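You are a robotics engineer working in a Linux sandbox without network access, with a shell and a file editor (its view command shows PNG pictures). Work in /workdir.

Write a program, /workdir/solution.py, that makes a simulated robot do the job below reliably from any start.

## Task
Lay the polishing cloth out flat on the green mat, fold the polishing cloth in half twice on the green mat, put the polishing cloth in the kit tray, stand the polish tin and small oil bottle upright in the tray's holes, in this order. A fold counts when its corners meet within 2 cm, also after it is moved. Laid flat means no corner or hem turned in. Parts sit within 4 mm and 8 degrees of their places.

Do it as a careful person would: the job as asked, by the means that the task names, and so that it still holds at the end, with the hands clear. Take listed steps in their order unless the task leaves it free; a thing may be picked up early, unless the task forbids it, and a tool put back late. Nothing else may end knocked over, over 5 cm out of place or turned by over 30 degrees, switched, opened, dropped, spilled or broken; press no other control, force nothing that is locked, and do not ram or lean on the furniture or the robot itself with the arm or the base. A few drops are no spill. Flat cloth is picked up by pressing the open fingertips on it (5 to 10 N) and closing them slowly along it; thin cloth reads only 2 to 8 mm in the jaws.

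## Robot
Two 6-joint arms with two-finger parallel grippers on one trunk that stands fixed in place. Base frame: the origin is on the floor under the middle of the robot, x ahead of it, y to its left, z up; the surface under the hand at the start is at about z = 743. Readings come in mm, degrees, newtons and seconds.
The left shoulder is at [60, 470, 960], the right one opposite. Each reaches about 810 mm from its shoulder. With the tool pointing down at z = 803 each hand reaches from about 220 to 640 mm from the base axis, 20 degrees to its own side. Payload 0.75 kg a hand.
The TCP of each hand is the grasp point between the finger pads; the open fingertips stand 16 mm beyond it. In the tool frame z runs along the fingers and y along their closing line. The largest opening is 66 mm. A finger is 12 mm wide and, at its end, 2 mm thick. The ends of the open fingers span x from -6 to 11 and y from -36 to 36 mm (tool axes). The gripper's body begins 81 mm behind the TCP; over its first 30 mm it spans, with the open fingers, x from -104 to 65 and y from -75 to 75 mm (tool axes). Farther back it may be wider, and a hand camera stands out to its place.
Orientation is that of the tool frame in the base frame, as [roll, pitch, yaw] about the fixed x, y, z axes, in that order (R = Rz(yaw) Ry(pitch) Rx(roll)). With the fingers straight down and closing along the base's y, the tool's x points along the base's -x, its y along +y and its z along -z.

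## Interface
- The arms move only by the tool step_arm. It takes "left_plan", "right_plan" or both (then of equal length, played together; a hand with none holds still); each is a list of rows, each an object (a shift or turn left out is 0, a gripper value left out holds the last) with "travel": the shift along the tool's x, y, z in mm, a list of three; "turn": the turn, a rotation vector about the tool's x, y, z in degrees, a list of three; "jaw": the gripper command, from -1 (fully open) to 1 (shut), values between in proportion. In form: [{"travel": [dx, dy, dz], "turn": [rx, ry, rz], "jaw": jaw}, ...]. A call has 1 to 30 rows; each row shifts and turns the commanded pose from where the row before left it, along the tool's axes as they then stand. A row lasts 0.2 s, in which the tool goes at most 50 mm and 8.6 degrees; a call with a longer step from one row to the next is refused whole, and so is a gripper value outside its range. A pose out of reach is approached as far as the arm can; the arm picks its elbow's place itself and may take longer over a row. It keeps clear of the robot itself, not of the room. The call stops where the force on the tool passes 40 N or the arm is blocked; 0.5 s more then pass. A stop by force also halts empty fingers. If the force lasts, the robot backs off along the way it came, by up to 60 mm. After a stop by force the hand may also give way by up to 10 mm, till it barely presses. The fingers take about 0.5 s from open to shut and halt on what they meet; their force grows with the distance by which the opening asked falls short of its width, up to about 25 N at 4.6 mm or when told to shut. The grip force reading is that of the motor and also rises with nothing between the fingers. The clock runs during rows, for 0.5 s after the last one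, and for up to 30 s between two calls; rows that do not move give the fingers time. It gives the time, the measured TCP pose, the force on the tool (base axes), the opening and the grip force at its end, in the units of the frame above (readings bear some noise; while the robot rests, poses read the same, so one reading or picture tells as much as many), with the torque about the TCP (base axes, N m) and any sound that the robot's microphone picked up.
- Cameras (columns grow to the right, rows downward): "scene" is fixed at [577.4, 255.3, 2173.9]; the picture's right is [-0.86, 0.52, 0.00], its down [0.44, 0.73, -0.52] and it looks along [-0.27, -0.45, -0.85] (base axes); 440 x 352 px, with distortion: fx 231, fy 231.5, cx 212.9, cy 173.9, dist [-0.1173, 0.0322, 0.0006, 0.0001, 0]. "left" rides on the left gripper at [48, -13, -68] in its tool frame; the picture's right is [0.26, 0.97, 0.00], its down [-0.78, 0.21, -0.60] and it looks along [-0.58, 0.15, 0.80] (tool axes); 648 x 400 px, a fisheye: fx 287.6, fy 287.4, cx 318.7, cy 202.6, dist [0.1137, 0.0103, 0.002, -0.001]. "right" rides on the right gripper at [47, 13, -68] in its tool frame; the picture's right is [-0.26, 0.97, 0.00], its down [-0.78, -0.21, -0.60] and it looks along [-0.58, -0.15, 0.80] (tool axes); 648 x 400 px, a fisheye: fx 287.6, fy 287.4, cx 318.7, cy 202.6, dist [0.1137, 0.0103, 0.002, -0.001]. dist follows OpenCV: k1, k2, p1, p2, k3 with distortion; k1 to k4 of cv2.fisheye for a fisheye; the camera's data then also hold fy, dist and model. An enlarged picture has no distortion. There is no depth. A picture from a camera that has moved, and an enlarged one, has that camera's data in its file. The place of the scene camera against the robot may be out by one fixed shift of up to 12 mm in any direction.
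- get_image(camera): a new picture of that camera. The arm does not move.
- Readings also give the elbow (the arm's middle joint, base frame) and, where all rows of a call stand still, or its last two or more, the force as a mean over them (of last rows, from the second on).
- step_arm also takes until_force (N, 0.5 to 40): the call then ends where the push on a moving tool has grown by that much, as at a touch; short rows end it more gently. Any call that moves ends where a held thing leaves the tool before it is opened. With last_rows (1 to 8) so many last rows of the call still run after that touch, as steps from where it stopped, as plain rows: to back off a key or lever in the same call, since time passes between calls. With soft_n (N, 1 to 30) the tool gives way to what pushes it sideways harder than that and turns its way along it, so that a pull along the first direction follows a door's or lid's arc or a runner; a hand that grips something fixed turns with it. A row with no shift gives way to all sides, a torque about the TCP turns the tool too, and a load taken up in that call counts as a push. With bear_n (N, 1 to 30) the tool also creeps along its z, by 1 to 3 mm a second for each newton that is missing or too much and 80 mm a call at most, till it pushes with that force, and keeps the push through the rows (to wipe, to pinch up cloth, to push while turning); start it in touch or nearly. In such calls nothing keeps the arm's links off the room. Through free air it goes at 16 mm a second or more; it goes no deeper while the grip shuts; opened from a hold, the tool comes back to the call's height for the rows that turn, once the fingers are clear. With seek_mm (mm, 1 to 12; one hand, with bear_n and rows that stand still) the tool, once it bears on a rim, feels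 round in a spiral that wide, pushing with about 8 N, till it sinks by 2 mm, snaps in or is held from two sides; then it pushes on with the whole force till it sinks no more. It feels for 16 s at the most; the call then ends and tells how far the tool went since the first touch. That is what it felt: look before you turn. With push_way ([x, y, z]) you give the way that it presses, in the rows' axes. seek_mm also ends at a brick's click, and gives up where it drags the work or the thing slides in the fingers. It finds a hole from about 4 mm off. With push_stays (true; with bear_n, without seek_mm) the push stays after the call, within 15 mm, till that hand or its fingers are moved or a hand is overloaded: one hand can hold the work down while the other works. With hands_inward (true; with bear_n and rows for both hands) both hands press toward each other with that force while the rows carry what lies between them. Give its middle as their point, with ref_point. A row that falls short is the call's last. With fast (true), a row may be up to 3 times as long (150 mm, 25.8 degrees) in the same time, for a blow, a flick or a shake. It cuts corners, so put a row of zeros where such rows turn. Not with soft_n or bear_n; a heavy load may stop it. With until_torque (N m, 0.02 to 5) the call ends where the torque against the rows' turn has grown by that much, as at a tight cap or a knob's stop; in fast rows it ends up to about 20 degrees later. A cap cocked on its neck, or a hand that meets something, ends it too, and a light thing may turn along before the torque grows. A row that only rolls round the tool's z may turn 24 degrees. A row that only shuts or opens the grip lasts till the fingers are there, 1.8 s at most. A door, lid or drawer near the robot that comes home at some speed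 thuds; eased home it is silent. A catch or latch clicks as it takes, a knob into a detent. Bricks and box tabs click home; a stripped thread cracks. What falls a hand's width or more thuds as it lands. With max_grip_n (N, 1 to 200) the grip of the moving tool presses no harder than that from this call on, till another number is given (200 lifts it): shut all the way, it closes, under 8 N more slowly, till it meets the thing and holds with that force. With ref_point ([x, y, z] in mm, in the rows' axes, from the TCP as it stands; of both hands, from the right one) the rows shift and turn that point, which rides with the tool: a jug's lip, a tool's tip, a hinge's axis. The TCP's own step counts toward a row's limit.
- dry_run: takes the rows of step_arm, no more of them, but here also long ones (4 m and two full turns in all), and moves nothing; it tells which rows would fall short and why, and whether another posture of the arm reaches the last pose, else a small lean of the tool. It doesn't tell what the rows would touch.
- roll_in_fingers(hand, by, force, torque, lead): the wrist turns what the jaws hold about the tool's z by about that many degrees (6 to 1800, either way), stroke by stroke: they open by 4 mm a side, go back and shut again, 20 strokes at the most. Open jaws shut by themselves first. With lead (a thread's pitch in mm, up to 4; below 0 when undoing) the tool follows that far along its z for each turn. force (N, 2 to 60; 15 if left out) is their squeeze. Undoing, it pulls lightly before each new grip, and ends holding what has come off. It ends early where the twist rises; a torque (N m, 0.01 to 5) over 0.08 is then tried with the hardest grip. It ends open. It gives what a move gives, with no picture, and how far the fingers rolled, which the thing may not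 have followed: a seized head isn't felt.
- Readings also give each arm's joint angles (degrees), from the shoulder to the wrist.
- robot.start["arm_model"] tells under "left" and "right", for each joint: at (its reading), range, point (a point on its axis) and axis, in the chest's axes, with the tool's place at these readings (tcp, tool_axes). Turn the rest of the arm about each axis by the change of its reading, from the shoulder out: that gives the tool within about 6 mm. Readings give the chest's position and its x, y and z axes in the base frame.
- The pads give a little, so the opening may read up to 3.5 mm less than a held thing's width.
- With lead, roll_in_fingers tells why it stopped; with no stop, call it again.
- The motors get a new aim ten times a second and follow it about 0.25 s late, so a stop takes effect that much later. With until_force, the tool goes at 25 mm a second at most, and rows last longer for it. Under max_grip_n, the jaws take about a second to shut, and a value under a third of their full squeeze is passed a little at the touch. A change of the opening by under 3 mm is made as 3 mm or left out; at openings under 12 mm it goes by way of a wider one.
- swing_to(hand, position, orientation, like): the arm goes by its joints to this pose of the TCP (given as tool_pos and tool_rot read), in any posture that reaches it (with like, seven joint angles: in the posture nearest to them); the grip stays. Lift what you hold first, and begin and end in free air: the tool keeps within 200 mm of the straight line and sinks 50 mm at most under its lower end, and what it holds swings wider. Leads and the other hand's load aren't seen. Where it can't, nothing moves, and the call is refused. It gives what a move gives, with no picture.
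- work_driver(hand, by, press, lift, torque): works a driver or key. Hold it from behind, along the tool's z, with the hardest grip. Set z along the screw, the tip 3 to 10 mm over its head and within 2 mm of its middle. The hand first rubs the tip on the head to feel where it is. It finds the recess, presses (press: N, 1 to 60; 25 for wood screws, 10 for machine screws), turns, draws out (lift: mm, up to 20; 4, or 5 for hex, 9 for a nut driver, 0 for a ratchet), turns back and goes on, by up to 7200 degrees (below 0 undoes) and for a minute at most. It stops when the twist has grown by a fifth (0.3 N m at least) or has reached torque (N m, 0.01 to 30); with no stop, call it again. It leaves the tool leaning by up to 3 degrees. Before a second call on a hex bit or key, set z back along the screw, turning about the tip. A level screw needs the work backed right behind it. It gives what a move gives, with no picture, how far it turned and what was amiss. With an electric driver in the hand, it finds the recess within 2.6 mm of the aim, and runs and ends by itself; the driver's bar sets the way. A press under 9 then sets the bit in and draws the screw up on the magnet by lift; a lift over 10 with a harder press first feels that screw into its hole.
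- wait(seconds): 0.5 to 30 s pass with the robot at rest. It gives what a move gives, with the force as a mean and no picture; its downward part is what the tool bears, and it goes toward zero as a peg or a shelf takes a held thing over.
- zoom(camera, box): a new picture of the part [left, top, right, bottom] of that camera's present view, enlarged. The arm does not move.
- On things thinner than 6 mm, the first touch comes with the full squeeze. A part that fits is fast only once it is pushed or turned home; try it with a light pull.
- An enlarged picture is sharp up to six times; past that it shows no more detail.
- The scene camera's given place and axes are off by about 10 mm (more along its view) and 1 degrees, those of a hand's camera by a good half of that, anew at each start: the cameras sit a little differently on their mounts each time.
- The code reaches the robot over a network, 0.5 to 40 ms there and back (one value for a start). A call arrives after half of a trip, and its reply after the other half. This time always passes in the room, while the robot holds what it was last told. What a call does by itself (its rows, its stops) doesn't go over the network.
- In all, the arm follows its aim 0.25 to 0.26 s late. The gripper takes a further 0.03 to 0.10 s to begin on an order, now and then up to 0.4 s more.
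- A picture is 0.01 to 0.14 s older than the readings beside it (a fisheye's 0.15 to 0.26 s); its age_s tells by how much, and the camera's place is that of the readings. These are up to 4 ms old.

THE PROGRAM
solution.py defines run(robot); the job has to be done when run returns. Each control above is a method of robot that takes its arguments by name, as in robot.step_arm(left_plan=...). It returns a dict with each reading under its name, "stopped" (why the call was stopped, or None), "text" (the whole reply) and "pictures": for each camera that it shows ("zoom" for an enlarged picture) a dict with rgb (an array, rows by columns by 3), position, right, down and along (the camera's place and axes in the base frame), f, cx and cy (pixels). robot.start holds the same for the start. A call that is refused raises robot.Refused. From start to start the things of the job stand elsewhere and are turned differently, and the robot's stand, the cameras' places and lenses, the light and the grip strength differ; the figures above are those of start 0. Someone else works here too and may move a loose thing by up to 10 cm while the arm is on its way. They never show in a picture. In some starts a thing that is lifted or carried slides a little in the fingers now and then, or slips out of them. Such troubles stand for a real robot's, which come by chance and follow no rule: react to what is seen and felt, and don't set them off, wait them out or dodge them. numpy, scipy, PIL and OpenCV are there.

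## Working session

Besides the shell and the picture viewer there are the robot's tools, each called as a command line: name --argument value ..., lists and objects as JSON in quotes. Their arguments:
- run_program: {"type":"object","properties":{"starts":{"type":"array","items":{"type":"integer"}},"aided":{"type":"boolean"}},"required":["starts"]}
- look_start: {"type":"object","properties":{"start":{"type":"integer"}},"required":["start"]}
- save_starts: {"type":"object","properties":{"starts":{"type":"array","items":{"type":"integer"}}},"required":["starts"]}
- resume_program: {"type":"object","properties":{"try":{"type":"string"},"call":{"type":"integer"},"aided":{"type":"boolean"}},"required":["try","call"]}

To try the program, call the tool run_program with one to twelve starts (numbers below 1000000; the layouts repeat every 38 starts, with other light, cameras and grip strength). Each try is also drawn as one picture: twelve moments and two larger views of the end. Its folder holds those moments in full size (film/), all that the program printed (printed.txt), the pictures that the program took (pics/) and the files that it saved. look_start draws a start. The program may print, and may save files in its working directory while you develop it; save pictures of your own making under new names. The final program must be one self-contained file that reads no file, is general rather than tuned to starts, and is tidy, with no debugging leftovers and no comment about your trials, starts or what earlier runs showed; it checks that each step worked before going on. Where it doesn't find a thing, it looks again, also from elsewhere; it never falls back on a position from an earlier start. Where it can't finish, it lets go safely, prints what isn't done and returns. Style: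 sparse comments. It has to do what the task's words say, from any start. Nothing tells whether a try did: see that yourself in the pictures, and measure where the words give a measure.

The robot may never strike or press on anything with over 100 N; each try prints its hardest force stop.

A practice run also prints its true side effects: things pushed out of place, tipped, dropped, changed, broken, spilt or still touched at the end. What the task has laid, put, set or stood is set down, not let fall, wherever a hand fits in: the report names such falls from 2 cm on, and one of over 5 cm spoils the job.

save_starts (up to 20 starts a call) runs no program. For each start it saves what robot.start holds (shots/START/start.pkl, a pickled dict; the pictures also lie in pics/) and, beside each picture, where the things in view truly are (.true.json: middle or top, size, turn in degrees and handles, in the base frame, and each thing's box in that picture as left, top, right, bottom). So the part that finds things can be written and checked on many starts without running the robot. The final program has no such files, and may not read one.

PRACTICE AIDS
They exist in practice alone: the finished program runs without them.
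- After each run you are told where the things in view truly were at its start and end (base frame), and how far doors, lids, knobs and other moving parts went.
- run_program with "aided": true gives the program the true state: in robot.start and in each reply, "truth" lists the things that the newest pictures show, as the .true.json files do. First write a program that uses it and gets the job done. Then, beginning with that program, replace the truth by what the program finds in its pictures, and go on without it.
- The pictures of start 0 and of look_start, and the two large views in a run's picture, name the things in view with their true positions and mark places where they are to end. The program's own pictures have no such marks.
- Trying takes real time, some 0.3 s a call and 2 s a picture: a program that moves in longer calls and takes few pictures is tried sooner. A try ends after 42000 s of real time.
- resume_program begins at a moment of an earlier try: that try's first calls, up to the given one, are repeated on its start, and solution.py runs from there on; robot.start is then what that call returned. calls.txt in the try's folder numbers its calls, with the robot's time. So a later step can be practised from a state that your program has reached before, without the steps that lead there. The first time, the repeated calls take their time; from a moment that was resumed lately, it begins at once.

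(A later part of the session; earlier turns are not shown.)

View /workdir/pics/a.png

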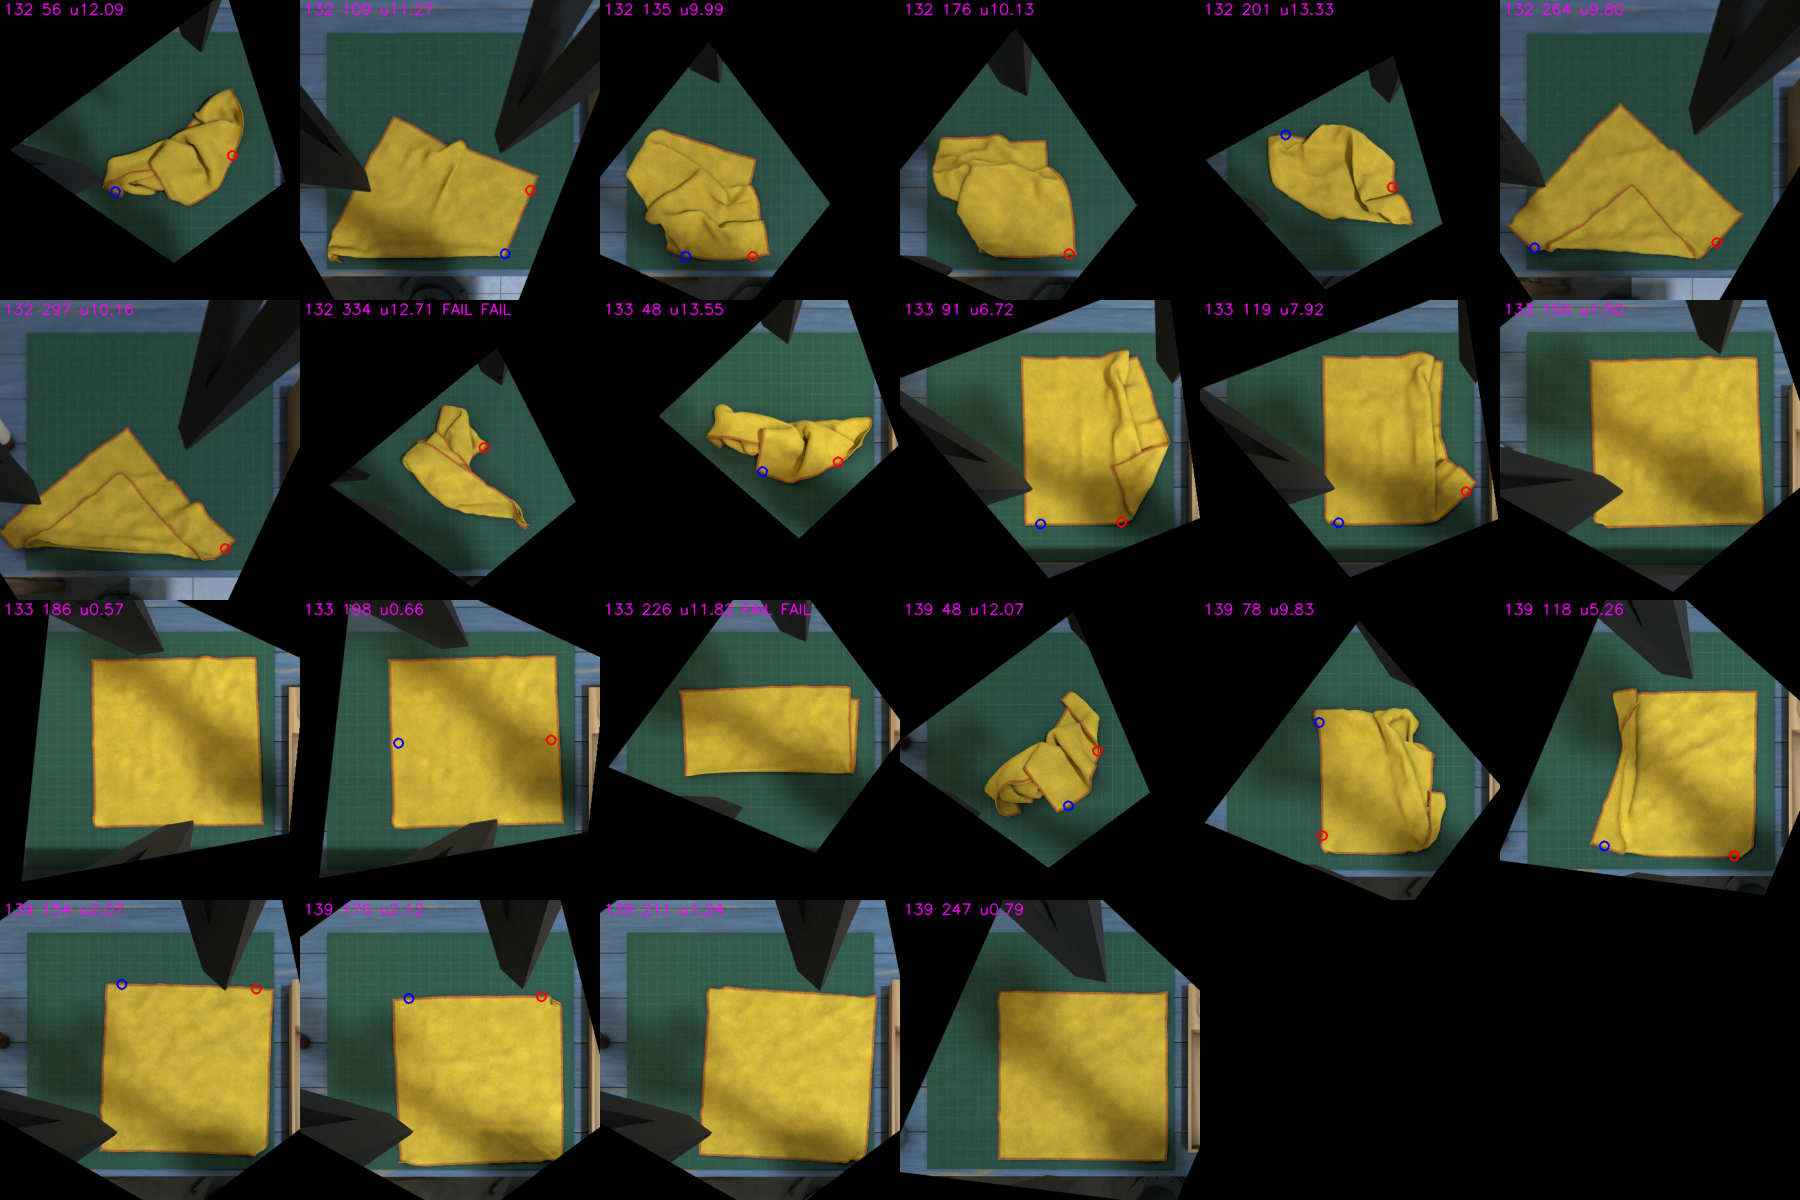

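```bash
cd /workdir; cat src/f_cloth.py
```

```text
# ---------------------------------------------------------------- handling the cloth

# a pinch: how far its middle lies inside the edge, the jaws' gap, and the force on the mat
Bite = collections.namedtuple("Bite", "depth gap press")
HEM = Bite(2.5, 20.0, 7.0)
TOP_LAYER = Bite(20.0, 30.0, 4.0)
FIRST_CREASE = Bite(13.0, 30.0, 3.5)
SECOND_CREASE = Bite(16.0, 30.0, 14.0)
ALL_LAYERS = Bite(3.0, 32.0, 4.0)
# a fold: the bearing from the lower half to the upper, the hands' tilts and pinch, how far the cloth hangs below
# them, the place and bearing with which it ends, the sides where corners meet, and the length that its bend takes up
Fold = collections.namedtuple("Fold", "lengthwise tilts bite hang centre turn sides bend leeway")


def bar_poses(rows, grips):
    """Poses of hands that hold the ends of a line; rows: x, y, z, bearing, length, pitch."""
    rows = np.reshape(rows, (-1, 6))
    turns = rot_z(rows[:, 3]) @ turn_about(0, rows[:, 5])
    return {hand: frame(rows[:, :3] + SIDE[hand] * rows[:, 4:5] / 2 * turns[:, :, 0], turns @ grips[hand])
            for hand in HANDS}


class ClothWork:
    """Looks at the cloth, spreads it, folds it and packs it."""

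    TRIES = 16
    # how far the hands lean when they draw the cloth along, with the fingertips leading
    PITCH = -35
    # how far the hand rolls to get one finger under the folded cloth
    ROLL = 30
    # how far from a corner its hem is pinched
    EAR = 28.0
    # the skew left in the open cloth, since the bottom layer falls back a little in the second fold
    BIAS = 4.0
    # the way of a crease that is laid down with all layers trailing taut: distance to go and height, in hangs
    DESCENT = [(1.57, 1.22), (1.55, 1.02), (1.15, 0.89), (0.87, 0.79), (0.48, 0.55), (0.23, 0.34), (0.07, 0.14), (0, 0)]

    def __init__(self, rig):
        self.rig = rig
        self.arms = rig.arms
        self.extent = box_of((0, 0), MAT_HALF - 40)
        self.side = 1 if rig.front[1] > 0 else -1
        self.place = self.best_place()
        strip = np.clip(rig.front + [-5, -42 * self.side], [100, 175] - MAT_HALF, MAT_HALF - [100, 175])
        self.folds = (Fold(0, (6, -6), FIRST_CREASE, 150, strip, 0, (1, -1), 4, 4),
                      Fold(90 * self.side, 24 * self.side + np.array([18, -18]), SECOND_CREASE, 135,
                           rig.front + [10, -35 * self.side], 20 * self.side, (self.side,), 14, 0))
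        self.bite = HEM

    def survey(self):
        """The cloth as both hands see it."""
        rig = self.rig
        for spare in (2, 1, 0):
            poses = {hand: arm.home for hand, arm in self.arms.items()}
            for hand in ("right", "left", "right"):
                pose = rig.lookout(hand, self.extent, partner=poses[OTHER[hand]])
                poses[hand] = poses[hand] if pose is None else pose
            rig.swing(poses, dict.fromkeys(HANDS, FULL_GAP))
            views = {hand: rig.look(hand) for hand in HANDS}
            centre = self.extent.mean(0)
            sheets = {hand: ClothMap(view, centre) for hand, view in views.items()}
            if min(sheet.area for sheet in sheets.values()) < 3000:
                self.extent = box_of(centre / 2, MAT_HALF + 60)
                continue
            aimed, self.extent = self.extent, hull_of(Patch(list(sheets.values())).ring, 15)
            missed = max(rig.hidden(hand, poses[hand][None], self.extent, self.arms[OTHER[hand]].goal) for hand in HANDS)
            if missed == 0 or norm(hull_of(aimed, 0) - self.extent).mean() < 25 or not spare:
                return Patch([ClothMap(rig.zoom(hand, views[hand], hull_of(sheet.points(), 25)), centre)
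                              for hand, sheet in sheets.items()])
        raise Failure("the polishing cloth was not found")

    def pinch_options(self, hand, point, inward, turn=0.0, tilt=None, roll=1.5):
        """The poses for a pinch at a point with the jaws closing along inward, and their costs.

        The wrist is to have room for a turn afterwards. With a tilt asked for, the jaws keep square to the edge.
        The roll raises the inner finger."""
        arm, yaw = self.arms[hand], bearing(inward) - 90
        skew, leeway = (30, 45) if tilt is None else (0, 15)
        flips, skews, tilts = (a.ravel() for a in np.meshgrid([1, -1], np.arange(-skew, skew + 1, 10), np.arange(-42, 43, 6)))
        yaws = yaw + 90 * (1 - flips) + skews
        points = point + 4 * np.sign(tilts)[:, None] * heading(yaws)
        poses = frame(np.c_[points, 1 + 6 * np.abs(np.sin(np.radians(tilts)))],
                      rot_vec(at(roll * heading(yaw), 0)) @ rot_z(yaws) @ rot_y(180 - tilts))
        twists = wrap(yaws - arm.outward(point)) + np.c_[[0, turn + arm.outward(point) + SIDE[hand] * 55]]
        spare = arm.high[1] - arm.solve(poses)[:, 1]
        costs = ((flips * tilts - (tilt or 0)) / leeway) ** 2 + (skews / 35) ** 2 + ((twists / 160) ** 8).sum(0)
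        costs += (np.maximum(12 - spare, 0) / 16) ** 2
        ok = self.rig.clear_above(hand, poses) & (spare > 1.5)
        return poses[ok], costs[ok]

    def best_option(self, aims):
        """The cost and the poses of the best pinch by one hand or both; no poses if there is none."""
        poses, costs = zip(*(self.pinch_options(hand, *aim) for hand, aim in aims.items()))
        total = sum(np.ix_(*costs))
        picks = np.unravel_index(np.argsort(total, None)[:3000], total.shape)
        ok = np.ones(len(picks[0]), bool)
        if len(aims) == 2:
            ok = self.rig.apart({hand: self.arms[hand].solve(T)[i] for hand, T, i in zip(aims, poses, picks)}) > 10
        if not ok.any():
            return np.inf, None
        best = tuple(i[np.argmax(ok)] for i in picks)
        return total[best], {hand: T[i] for hand, T, i in zip(aims, poses, best)}

    def pinch(self, poses, edges, ways, bite):
        """Presses the open fingertips on hems and closes them, so that each hand holds some cloth.

        Each hand has a point of its edge and the way inward, or a corner and also the way along the hem.
        A hand that fails tries again with a deeper bite."""
        rig, empty, gap = self.rig, dict(poses), bite.gap

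        def above(height):
            return {hand: shifted(T, height * UP) for hand, T in empty.items()}

        rig.withdraw([hand for hand in HANDS if hand not in poses])
        rig.swing(above(65), dict.fromkeys(poses, gap))
        for deeper, roll in ((0, 0), (1, 3), (3, -3), (5, 1)):
            gap += deeper
            for hand, pose in empty.items():
                edge, inward = self.find_edge(hand, edges[hand], ways[hand]), ways[hand][0]
                options = frame(pose[:3, 3] + at(edge - edges[hand] + deeper / 2 * inward, 0),
                                rot_vec(at(-roll * perp(inward), 0)) @ pose[:3, :3] @ rot_y([0, 4, -4, 8, -8]))
                margins = self.arms[hand].margin(shifted(options, at(4 * inward, 0)))
                if margins.max() < -1:
                    raise Failure("a hem was out of reach")
                empty[hand], edges[hand] = options[np.argmax(np.minimum(margins, 2))], edge
            rig.move(above(16), 70, dict.fromkeys(empty, gap), rest=1, close=True)
            rig.trim(empty)
            (self.scoop_in_turn if bite is SECOND_CREASE else self.scoop)(empty, ways, gap, bite.press)
            empty = {hand: T for hand, T in empty.items() if self.arms[hand].gap < 0.9}
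            if not empty:
                break
            rig.move({hand: shifted(self.arms[hand].target, -12 * UP) for hand in empty}, 50, close=True)
            rig.jaws(empty, [14, gap])
            rig.move({hand: [above(12)[hand], above(55)[hand]] for hand in empty}, 80, close=True)
        if empty or not self.holding(poses):
            raise Failure("the fingers did not take the cloth")

    def scoop(self, poses, ways, gap, press):
        """Closes the jaws on the mat and lifts the hands a little; across an edge the inner finger all but stands still."""
        rig, share = self.rig, np.arange(1, 13) / 12
        strides = {hand: gap * T[:3, 1] * [0.4, 0.4, 0.5] * np.round(T[:2, 1] @ ways[hand][0]) for hand, T in poses.items()}
        rig.move(poses, 30, close=True)
        rig.bear(poses, press)
        if np.any(list(strides.values())):
            rig.follow({hand: self.arms[hand].solve(np.array([shifted(T, k * strides[hand]) for k in share]))
                        for hand, T in poses.items()}, dict.fromkeys(poses, gap * (1 - share[1::2].repeat(2))), press)
        rig.jaws(poses, [0] * 4, [press, press, press, 0])
        rig.move({hand: shifted(T, strides[hand] + 20 * UP) for hand, T in poses.items()}, 60, close=True)

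    def scoop_in_turn(self, poses, *bite):
        """Scoops doubled cloth at its crease first, since the lower layer follows at the hems only once it is bent."""
        near, far = HANDS[::self.side]
        if near in poses:
            self.scoop({near: poses[near]}, *bite)
        if far in poses:
            held = self.arms[near].target
            self.rig.move({near: frame(held[:3, 3], rot_y(-5) @ held[:3, :3])}, close=True)
            self.scoop({far: poses[far]}, *bite)
            self.rig.move({near: held}, close=True)

    def rub(self, ways, gaps):
        """Presses the fingertips on the cloth and takes them through these poses and gaps."""
        rig = self.rig

        def above(height, row=0):
            return {hand: shifted(way[row], height * UP) for hand, way in ways.items()}

        rig.swing(above(50), dict.fromkeys(ways, gaps[0]))
        rig.move(above(16), 70, rest=1, close=True)
        rig.trim(ways)
        rig.move(above(0), 30, close=True)
        rig.bear(ways, 5)
        rig.follow({hand: self.arms[hand].solve(way) for hand, way in ways.items()}, dict.fromkeys(ways, gaps), 5)
        rig.move(above(50, -1), 70, close=True)

    def stroke(self, poses, ends, inwards):
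        """Pins the cloth with the inner fingertips, smooths it out with the outer ones, and presses these on the ends."""
        ways, gaps, rolls = {}, np.r_[10:65:6, 64, 64, 64, 64], np.r_[8:3.2:10j, 3.2, 0.5, 0.5, 0.5]
        for hand, T in poses.items():
            sense = np.sign(T[:2, 1] @ inwards[hand])
            turns = rot_vec(np.outer(sense * rolls, at(perp(T[:2, 1]), 0))) @ T[:3, :3]
            pin = at(ends[hand] + sense * (gaps[-1] + 7) * T[:2, 1], T[2, 3])
            ways[hand] = frame(pin - sense * 0.55 * gaps[:, None] * turns[:, :, 1], turns)
        self.rub(ways, gaps)

    def stretch(self, patch):
        """Draws the ends of the open cloth's shorter diagonal apart, and toward their places on the mat."""
        skew = patch.skew + self.BIAS * self.side
        corners = dict(zip(HANDS, sorted(patch.corners[int(skew > 0)::2], key=lambda corner: -corner[1])))
        gain, aims, slides = abs(skew) / 2 + 4.3, {}, {}
        limit = 30 * (self.misfits(patch)[1] > 0.7)
        for hand, corner in corners.items():
            half = (corner - corners[OTHER[hand]]) / 2
            slides[hand] = np.clip(self.place + norm(half) * unit(np.sign(half)) - corner, -limit, limit) + gain * unit(half)
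            aims[hand] = corner - 45 * unit(half) + slides[hand] / 2, perp(unit(half))
        _, poses = self.best_option(aims)
        if poses:
            self.rub({hand: np.array([shifted(T, at(share * slides[hand], 0)) for share in np.r_[-0.5:0.5:7j, 0.5]])
                      for hand, T in poses.items()}, np.full(8, 20))

    def smooth(self, corners, ways):
        """Strokes out the kinks that pinches leave beside corners."""
        for ear, slant in ((self.EAR, 0), (7, 0.6)):
            ends = {hand: corners[hand] + ear * ways[hand][1] for hand in corners}
            inwards = {hand: unit([1, slant] @ ways[hand]) for hand in corners}
            _, poses = self.best_option({hand: (ends[hand] + 56 * inwards[hand], inwards[hand]) for hand in corners})
            if poses:
                self.stroke(poses, ends, inwards)

    def find_edge(self, hand, guess, ways):
        """The hem or corner below a hand, where its own camera shows it; else the guess."""
        sheet = ClothMap(self.rig.look(hand), guess)
        corner = sheet.corner(guess, ways, 20) if len(ways) == 2 else None
        guess = guess if corner is None else corner
        return guess + (sheet.border(guess + 24 * sum(ways[1:]), ways[0], 20) or 0) * ways[0]

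    def holding(self, hands=HANDS):
        return all(0.3 < self.arms[hand].gap < 15 for hand in hands)

    def carry(self, ways, speed, ease=True):
        """Takes the hands, with the cloth in them, along their ideal ways."""
        poses = self.rig.steer(ways)
        for _ in range(5):
            stop = self.rig.move(poses, speed, ease=ease)
            # the robot also reports a loss where cloth merely settles in the jaws
            if "left the tool" not in stop or not self.holding(ways):
                break
            done = np.argmin(sum(norm((T - self.arms[hand].pose)[:, :3, 3]) for hand, T in poses.items()))
            poses = {hand: T[done:] for hand, T in poses.items()}
        if stop or not self.holding(ways):
            raise Failure("the cloth slipped, or an arm was stopped")

    def attempt(self, step, *arguments):
        """Runs a step and leaves the hands free, whatever comes of it; tells whether it worked."""
        try:
            step(*arguments)
            return True
        except Failure as failure:
            print("Trying again:", failure)
            return False
        finally:
            self.let_down()

    def let_down(self):
        """Draws what the hands still hold out on the mat, and frees them."""
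        holders = [hand for hand in HANDS if self.holding([hand])]
        shut = [hand for hand in HANDS if hand not in holders and self.arms[hand].gap < 15]
        if shut:
            self.rig.jaws(shut, [HEM.gap])
        if holders:
            points = np.array([self.arms[hand].target[:3, 3] for hand in holders])
            middle = points.mean(0)
            end = self.place + [np.ptp(points[:, 0]) / 2 - 90, 170 * np.mean([SIDE[hand] for hand in holders])]
            shift = at((end - middle[:2]) * min(middle[2] / 250, 1), 15 - middle[2])
            with contextlib.suppress(Failure):
                self.rig.withdraw([hand for hand in HANDS if hand not in holders and middle[2] > 50])
            with contextlib.suppress(Failure):
                self.carry({hand: shifted(self.arms[hand].target, shift) for hand in holders}, 120)
            self.release(holders, -np.eye(2)[0] * (middle[2] > 50))
        if holders or shut:
            self.extent = box_of((0, 0), MAT_HALF - 40)

    def release(self, hands, onward):
        """Opens the jaws, keeping the lower fingertip at its height, and draws them off the cloth."""
        rig = self.rig
        poses = {hand: self.arms[hand].target for hand in hands}
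        gaps = np.array([14, 20, 26, 26, 26])
        rig.follow({hand: self.arms[hand].solve(np.array([shifted(T, at(onward * gap / 5, 1 + gap / 2 * abs(T[2, 1]))) for gap in gaps]))
< truncated lines 270-282 >
    @property
    def bar(self):
        """The line between the hands, as a row for bar_poses."""
        left, right = (self.arms[hand].target[:3, 3] for hand in HANDS)
        return np.r_[(left + right) / 2, 90 + wrap(bearing(left - right) - 90), norm(left - right), 0]

    def hem_holds(self, views, shunned, flip):
        """Stretches of hem to take at both ends, the best first: their sense, the hands' holds, and their length.

        With flip, the cloth is to come down on its other face."""
        choices = []
        for spots in views:
            first, last, length, worth = spots.runs()
            ease = {hand: spots.fresh(shunned) * np.interp(norm(spots.points - arm.root), [590, 660, 715], [1, 0.85, 0])
                    for hand, arm in self.arms.items()}
            for sense, ends in ((1, (first, last)), (-1, (last, first)))[int(flip):]:
                turns = wrap(90 - bearing(spots.points[ends[0]] - spots.points[ends[1]]))
                score = worth * ease["left"][ends[0]] * ease["right"][ends[1]] * np.interp(np.abs(turns), [0, 95, 120], [1, 0.85, 0])
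                for _ in range(5):
                    k = np.argmax(score)
                    holds = {hand: spots.hold(i[k], sense * SIDE[hand]) for hand, i in zip(HANDS, ends)}
                    choices.append((score[k], sense, holds, length[k]))
                    score = score * (np.abs(first - first[k]) + np.abs(last - last[k]) > 8)
        return [choice[1:] for choice in sorted(choices, key=lambda choice: -choice[0]) if choice[0] > 0.02]

    def hem_pinch(self, choices, bite):
        """The pinch of the first stretch of hem that is within reach, how the hands sit on it, and its length."""
        for sense, holds, length in choices:
            edges, ways = ({hand: hold[k] for hand, hold in holds.items()} for k in (0, 1))
            yaws = {hand: bearing(sense * perp(ways[hand][0])) for hand in HANDS}
            cost, poses = self.best_option({
                hand: (edges[hand] + [bite.depth, self.EAR][:len(ways[hand])] @ ways[hand], ways[hand][0], wrap(90 - yaw))
                for hand, yaw in yaws.items()})
            if cost < 2.5:
                return (poses, edges, ways, bite), {hand: rot_z(-yaws[hand]) @ T[:3, :3] for hand, T in poses.items()}, length
        return None

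    def lay_out(self, pinch, grips, length):
        """Hangs the cloth by a hem, draws that taut, and lays the cloth down toward the robot."""
        self.pinch(*pinch)
        end = self.place - [CLOTH / 2 - 16, 0]
        first, span = self.bar, max(min(length, 270) - 20, self.bar[4] - 10)
        aside = max(abs(end[1] - arm.root[1]) for arm in self.arms.values()) - span / 2
        reach = np.sqrt(np.interp(span, [120, 250], [720, 755]) ** 2 - aside ** 2)
        start = np.array([min(end[0] + 410, self.arms["left"].root[0] + reach), end[1]])
        top = np.r_[start, CLOTH + 35, 90, span, 0]
        share = np.linspace(0, 1, 9)[1:, None] ** [1.8, 1, 0.7, 1, 1, 1]
        self.carry(bar_poses(first + share * (top - first), grips), 150)
        taut = span
        while span < taut + 10 and span < 400:
            span += 22
            self.carry(bar_poses([*top[:4], span, 0], grips), 60, False)
            taut = norm((self.arms["left"].pose - self.arms["right"].pose)[:3, 3])
        hang = np.hypot(CLOTH, CLOTH - min(taut + 20, CLOTH)) + max(taut - CLOTH, 0) / 2
        way = [(start[0] - 5, min(hang + 5, top[2]), 0), (start[0] - 100, hang - 45, 0), (end[0] + 55, 32, -35), (end[0], 11, -35)]
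        self.carry(bar_poses([(x, end[1], z, 90, taut + 2, pitch) for x, z, pitch in way], grips), 110)
        self.release(HANDS, np.array([-1.0, 0.0]))
        self.extent = box_of(self.place, [CLOTH / 2 + 15] * 2)

    def corner_pinch(self, views, shunned):
        """The best pinch by one hand, at a corner if there is one."""
        choices = []
        for spots, (hand, arm) in itertools.product(views, self.arms.items()):
            score = (0.02 + spots.grade) * (0.3 + ndimage.maximum_filter1d(spots.corner, 11, mode="wrap"))
            score *= spots.fresh(shunned) * np.interp(norm(spots.points - arm.root), [400, 590, 700], [1, 0.9, 0])
            for i in np.argsort(-score)[:12:4]:
                _, poses = self.best_option({hand: (spots.points[i] + HEM.depth * spots.inward[i], spots.inward[i])})
                if poses:
                    choices.append((score[i], hand, poses[hand], spots.points[i], spots.inward[[i]]))
        if not choices:
            raise Failure("the polishing cloth is out of reach")
        return max(choices, key=lambda choice: choice[0])[1:]

    def trail(self, hand, pose, edge, ways, bite):
        """Hangs the cloth from one hand and draws it out along the mat, to bring other hems to light."""
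        arm = self.arms[hand]
        self.pinch({hand: pose}, {hand: edge}, {hand: ways}, bite)
        points = [at(edge, 250), at(arm.root + 700 * unit(self.place + [40, 0] - arm.root), 440),
                  at(self.place + [-90, SIDE[hand] * 150], 75)]
        self.carry({hand: [hand_pose(p, arm.outward(p)) for p in points]}, 150)

    def turn_out(self, patch):
        """Pushes up a corner that lies turned in."""
        k = np.argmax(patch.blunt)
        inward = unit(patch.centre - patch.corners[k])
        end = patch.corners[k] + (1.4 * patch.stray - 33) * inward
        hand = HANDS[int(inward[1] > 0)]
        _, poses = self.best_option({hand: (end + 36 * inward, inward)})
        if poses:
            self.rig.withdraw([OTHER[hand]])
            self.stroke(poses, {hand: end}, {hand: inward})

    def neaten(self, patch):
        """Smooths the corners of the open cloth and pulls it square; returns it as it then lies."""
        if patch.stray > 22:
            self.attempt(self.turn_out, patch)
        for way in (heading(0), heading(180)):
            self.attempt(self.smooth, *patch.hem_ends(way))
        for _ in range(5):
            if max(self.misfits(patch)) > 1:
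                self.attempt(self.stretch, patch)
            patch = self.survey()
            if max(self.misfits(patch)) < 1 or patch.unevenness > 1.5:
                break
        return patch

    def misfits(self, patch):
        """Two numbers that are below 1 if the open cloth lies square, and in its place."""
        return abs(patch.skew + self.BIAS * self.side) / 4.5, (np.abs(patch.corners - self.place).max() - CLOTH / 2) / 24

    def spread(self):
        """Works the cloth till it lies flat on the mat."""
        shunned, areas = [], []
        for attempt in range(self.TRIES):
            patch = self.survey()
            is_open = patch.area > 0.93 * CLOTH ** 2 and patch.unevenness < 4.5
            if is_open and patch.blunt.max() < max(patch.stray, 12) and not patch.turned_under:
                patch = self.neaten(patch)
            flat = patch.unevenness < min(1 + 0.06 * attempt, 1.3)
            if flat and (np.abs(patch.ring) < MAT_HALF + 3).all():
                return patch
            views = [Spots(*patch.sheets), Spots(*patch.sheets[::-1])]
            choices = self.hem_holds(views, shunned, False)
            if patch.turned_under:
                corners, ways = patch.hem_ends(heading(0))
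                choices.insert(0, (-1, {hand: (corners[hand], ways[hand]) for hand in HANDS}, CLOTH - 2 * self.EAR))
            elif is_open and not flat:
                choices = self.hem_holds(views, shunned, True) + choices
            areas.append(patch.area / CLOTH ** 2)
            stuck = len(areas) > 2 and max(areas[-2:]) < min(areas[-3] + 0.04, 0.75)
            plan = None if stuck else self.hem_pinch(choices, self.bite)
            if plan is None:
                plan = self.corner_pinch(views, shunned)
                self.attempt(self.trail, *plan, HEM)
                areas, shunned = [], [*shunned, plan[2]]
            elif self.attempt(self.lay_out, *plan):
                shunned = []
            else:
                areas, shunned = [], [*shunned, *plan[0][1].values()]
            self.bite = HEM
        raise Failure("the polishing cloth could not be laid flat")

    def take_crease(self, patch, fold):
        """Pinches the cloth at both ends of the crease to be; returns how the hands sit on it."""
        side = np.argmax(patch.inward @ heading(fold.lengthwise))
        lengthwise = perp(unit(patch.inward[side - 1] - patch.inward[side - 3]))
        edges, ways = ({hand: values[side - 2 + SIDE[hand]] for hand in HANDS}
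                       for values in (patch.middles, patch.inward[:, None]))
        _, poses = self.best_option({hand: (edges[hand] + fold.bite.depth * ways[hand][0], lengthwise, fold.turn - fold.lengthwise, tilt, 0)
                                     for hand, tilt in zip(HANDS, fold.tilts)})
        if not poses:
            raise Failure("the middle of the cloth is out of reach")
        self.pinch(poses, edges, ways, fold.bite)
        if fold.bite is SECOND_CREASE:
            self.deepen()
        return {hand: rot_z(-self.bar[3]) @ T[:3, :3] for hand, T in poses.items()}

    def deepen(self):
        """Draws the pinched crease up into a fin and takes that lower down, lightly, so that it keeps its inner layer."""
        poses = {hand: arm.target for hand, arm in self.arms.items()}
        for rise, gaps in ((6, [14, 24, 24]), (-15, [4.5] * 3)):
            self.rig.move({hand: shifted(T, rise * UP) for hand, T in poses.items()}, 55, close=True)
            self.rig.jaws(HANDS, gaps)
        self.rig.move(poses, 60, close=True)

    def lay_fold(self, grips, fold):
        """Lifts the crease till the halves hang side by side, and lays them down; returns the cloth as it then lies."""
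        first = self.bar
        rows = [(*fold.centre + (CLOTH / 4 + 3 + (short - 1) * fold.hang) * heading(fold.turn), 11 + rise * (fold.hang - 11),
                 90 + fold.turn, first[4] + 1, self.PITCH) for short, rise in self.DESCENT]
        for row in ((*first[:2], fold.hang + 35, *first[3:]), rows[0]):
            self.carry(bar_poses(row, grips), 90)
            self.rig.pause(1.0)
        self.carry(bar_poses(rows[1:], grips), 60)
        self.release(HANDS, -1.5 * heading(fold.turn))
        self.extent = box_of(fold.centre, np.abs(rot_z(fold.turn)[:2, :2]) @ [CLOTH / 4, first[4] / 2] + 30)
        self.bite = TOP_LAYER
        return self.survey()

    def fold_twice(self, patch, limit):
        """Folds the open cloth in half twice; returns it as it then lies."""
        for fold in self.folds:
            patch = self.lay_fold(self.take_crease(patch, fold), fold)
            if patch.disorder(heading(fold.turn), fold.sides, fold.bend) > limit + fold.leeway:
                raise Failure("the corners of a fold did not meet")
        return patch

    def take_packet(self, hand, patch, aside=0.0):
        """Pinches the folded cloth at its last crease; returns the way into it and how the hand sits on it."""
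        side = np.argmax(patch.inward[:, 0])
        inward = patch.inward[side]
        edge = patch.middles[side] + aside * self.side * perp(inward)
        _, poses = self.best_option({hand: (edge + ALL_LAYERS.depth * inward, inward, 90, 0, self.ROLL)})
        if not poses:
            raise Failure("the folded cloth is out of reach")
        pose = shifted(poses[hand], ALL_LAYERS.gap / 2 * abs(poses[hand][2, 1]) * UP)
        self.pinch({hand: pose}, {hand: edge}, {hand: inward[None]}, ALL_LAYERS)
        return inward, rot_z(-bearing(-inward)) @ self.arms[hand].target[:3, :3]

    def pack(self, patch, tray):
        """Draws the folded cloth by the middle of its last crease over the tray's rim into the well."""
        rig, well = self.rig, apply(tray, WELL)[:2]
        hand = rig.nearer(well)
        inward, grip = self.take_packet(hand, patch)
        across = tray[:2, 1] * np.sign(tray[:2, 1] @ (well - patch.centre))
        bends = np.array([patch.centre, patch.centre - 70 * inward, well - 0.85 * norm(well - patch.centre) * across, well - 120 * across, well])
        track = BPoly(bends[:, None], [0, 1])
        share = np.linspace(0, 1, 12)[1:]
        ahead = unit(track(share, 1))
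        points = track(share) + (CLOTH / 4 - 23) * ahead
        runs, marks = (points - points[-1]) @ across, [-450, -255, -175, -60, 0]
        heights = np.interp(runs, marks, [30, 57, 105, 100, TRAY_FLOOR + 16])
        # with the fingertips leading, the layers stay equally taut
        pitches = np.interp(runs, marks, [-15, *[self.PITCH] * 3, -15])
        with rig.touching("tray"):
            try:
                self.carry({hand: frame(np.c_[points, heights], rot_z(bearing(ahead)) @ rot_y(pitches) @ grip)}, 120)
            finally:
                self.release([hand], 0.4 * across)

    def in_tray(self, tray):
        """The cloth as it lies in the tray, or None."""
        well = apply(tray, WELL)
        hand = self.rig.nearer(well)
        self.rig.withdraw([OTHER[hand]])
        view = self.rig.inspect(hand, box_of(well, WELL_HALF))
        if view is None:
            raise Failure("the tray could not be looked into")
        sheet = ClothMap(view, well)
        return Patch([sheet]) if (outside_well(tray, sheet.points()) < 0).sum() > 3000 else None

    def check_packed(self, tray, limit):
        """Makes sure that the cloth lies within the well and that its corners still meet."""
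        patch, well, fold = self.in_tray(tray), apply(tray, WELL), self.folds[-1]
        if patch is None or outside_well(tray, patch.ring).max() > 5:
            raise Failure("the cloth did not come to lie in the tray")
        way = unit(fold.centre - well[:2])
        box = box_of(patch.open_corner(way, self.side)[0], [30, 30])
        views = [self.rig.inspect(self.rig.nearer(well), box, 28, turn) for turn in (-45, 45)]
        if None in views or Patch([*patch.sheets, *(ClothMap(view, well) for view in views)]).disorder(way, fold.sides) > limit + 1:
            raise Failure("the folds came apart on the way into the tray")

    def unpack(self, tray):
        """If the cloth lies in the tray, takes it out again by its top layer."""
        for share in (0.55, 0.3, 0.0, 0.7):
            patch = self.in_tray(tray)
            if patch is None:
                return
            corner = np.argmax(patch.hemmed + np.roll(patch.hemmed, 1))
            point = patch.centre + share * (patch.corners[corner] - patch.centre)
            inside = np.clip((apply(np.linalg.inv(tray), at(point, 0)) - WELL)[:2], 50 - WELL_HALF, WELL_HALF - 50)
            point = apply(tray, WELL + at(inside, TRAY_FLOOR + 5))
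            hand = self.rig.nearer(point)
            yaw = self.arms[hand].outward(point)
            with self.rig.touching("tray"):
                self.attempt(self.trail, hand, hand_pose(point, yaw), point[:2], heading([yaw + 90]), TOP_LAYER)
            self.bite = HEM
```

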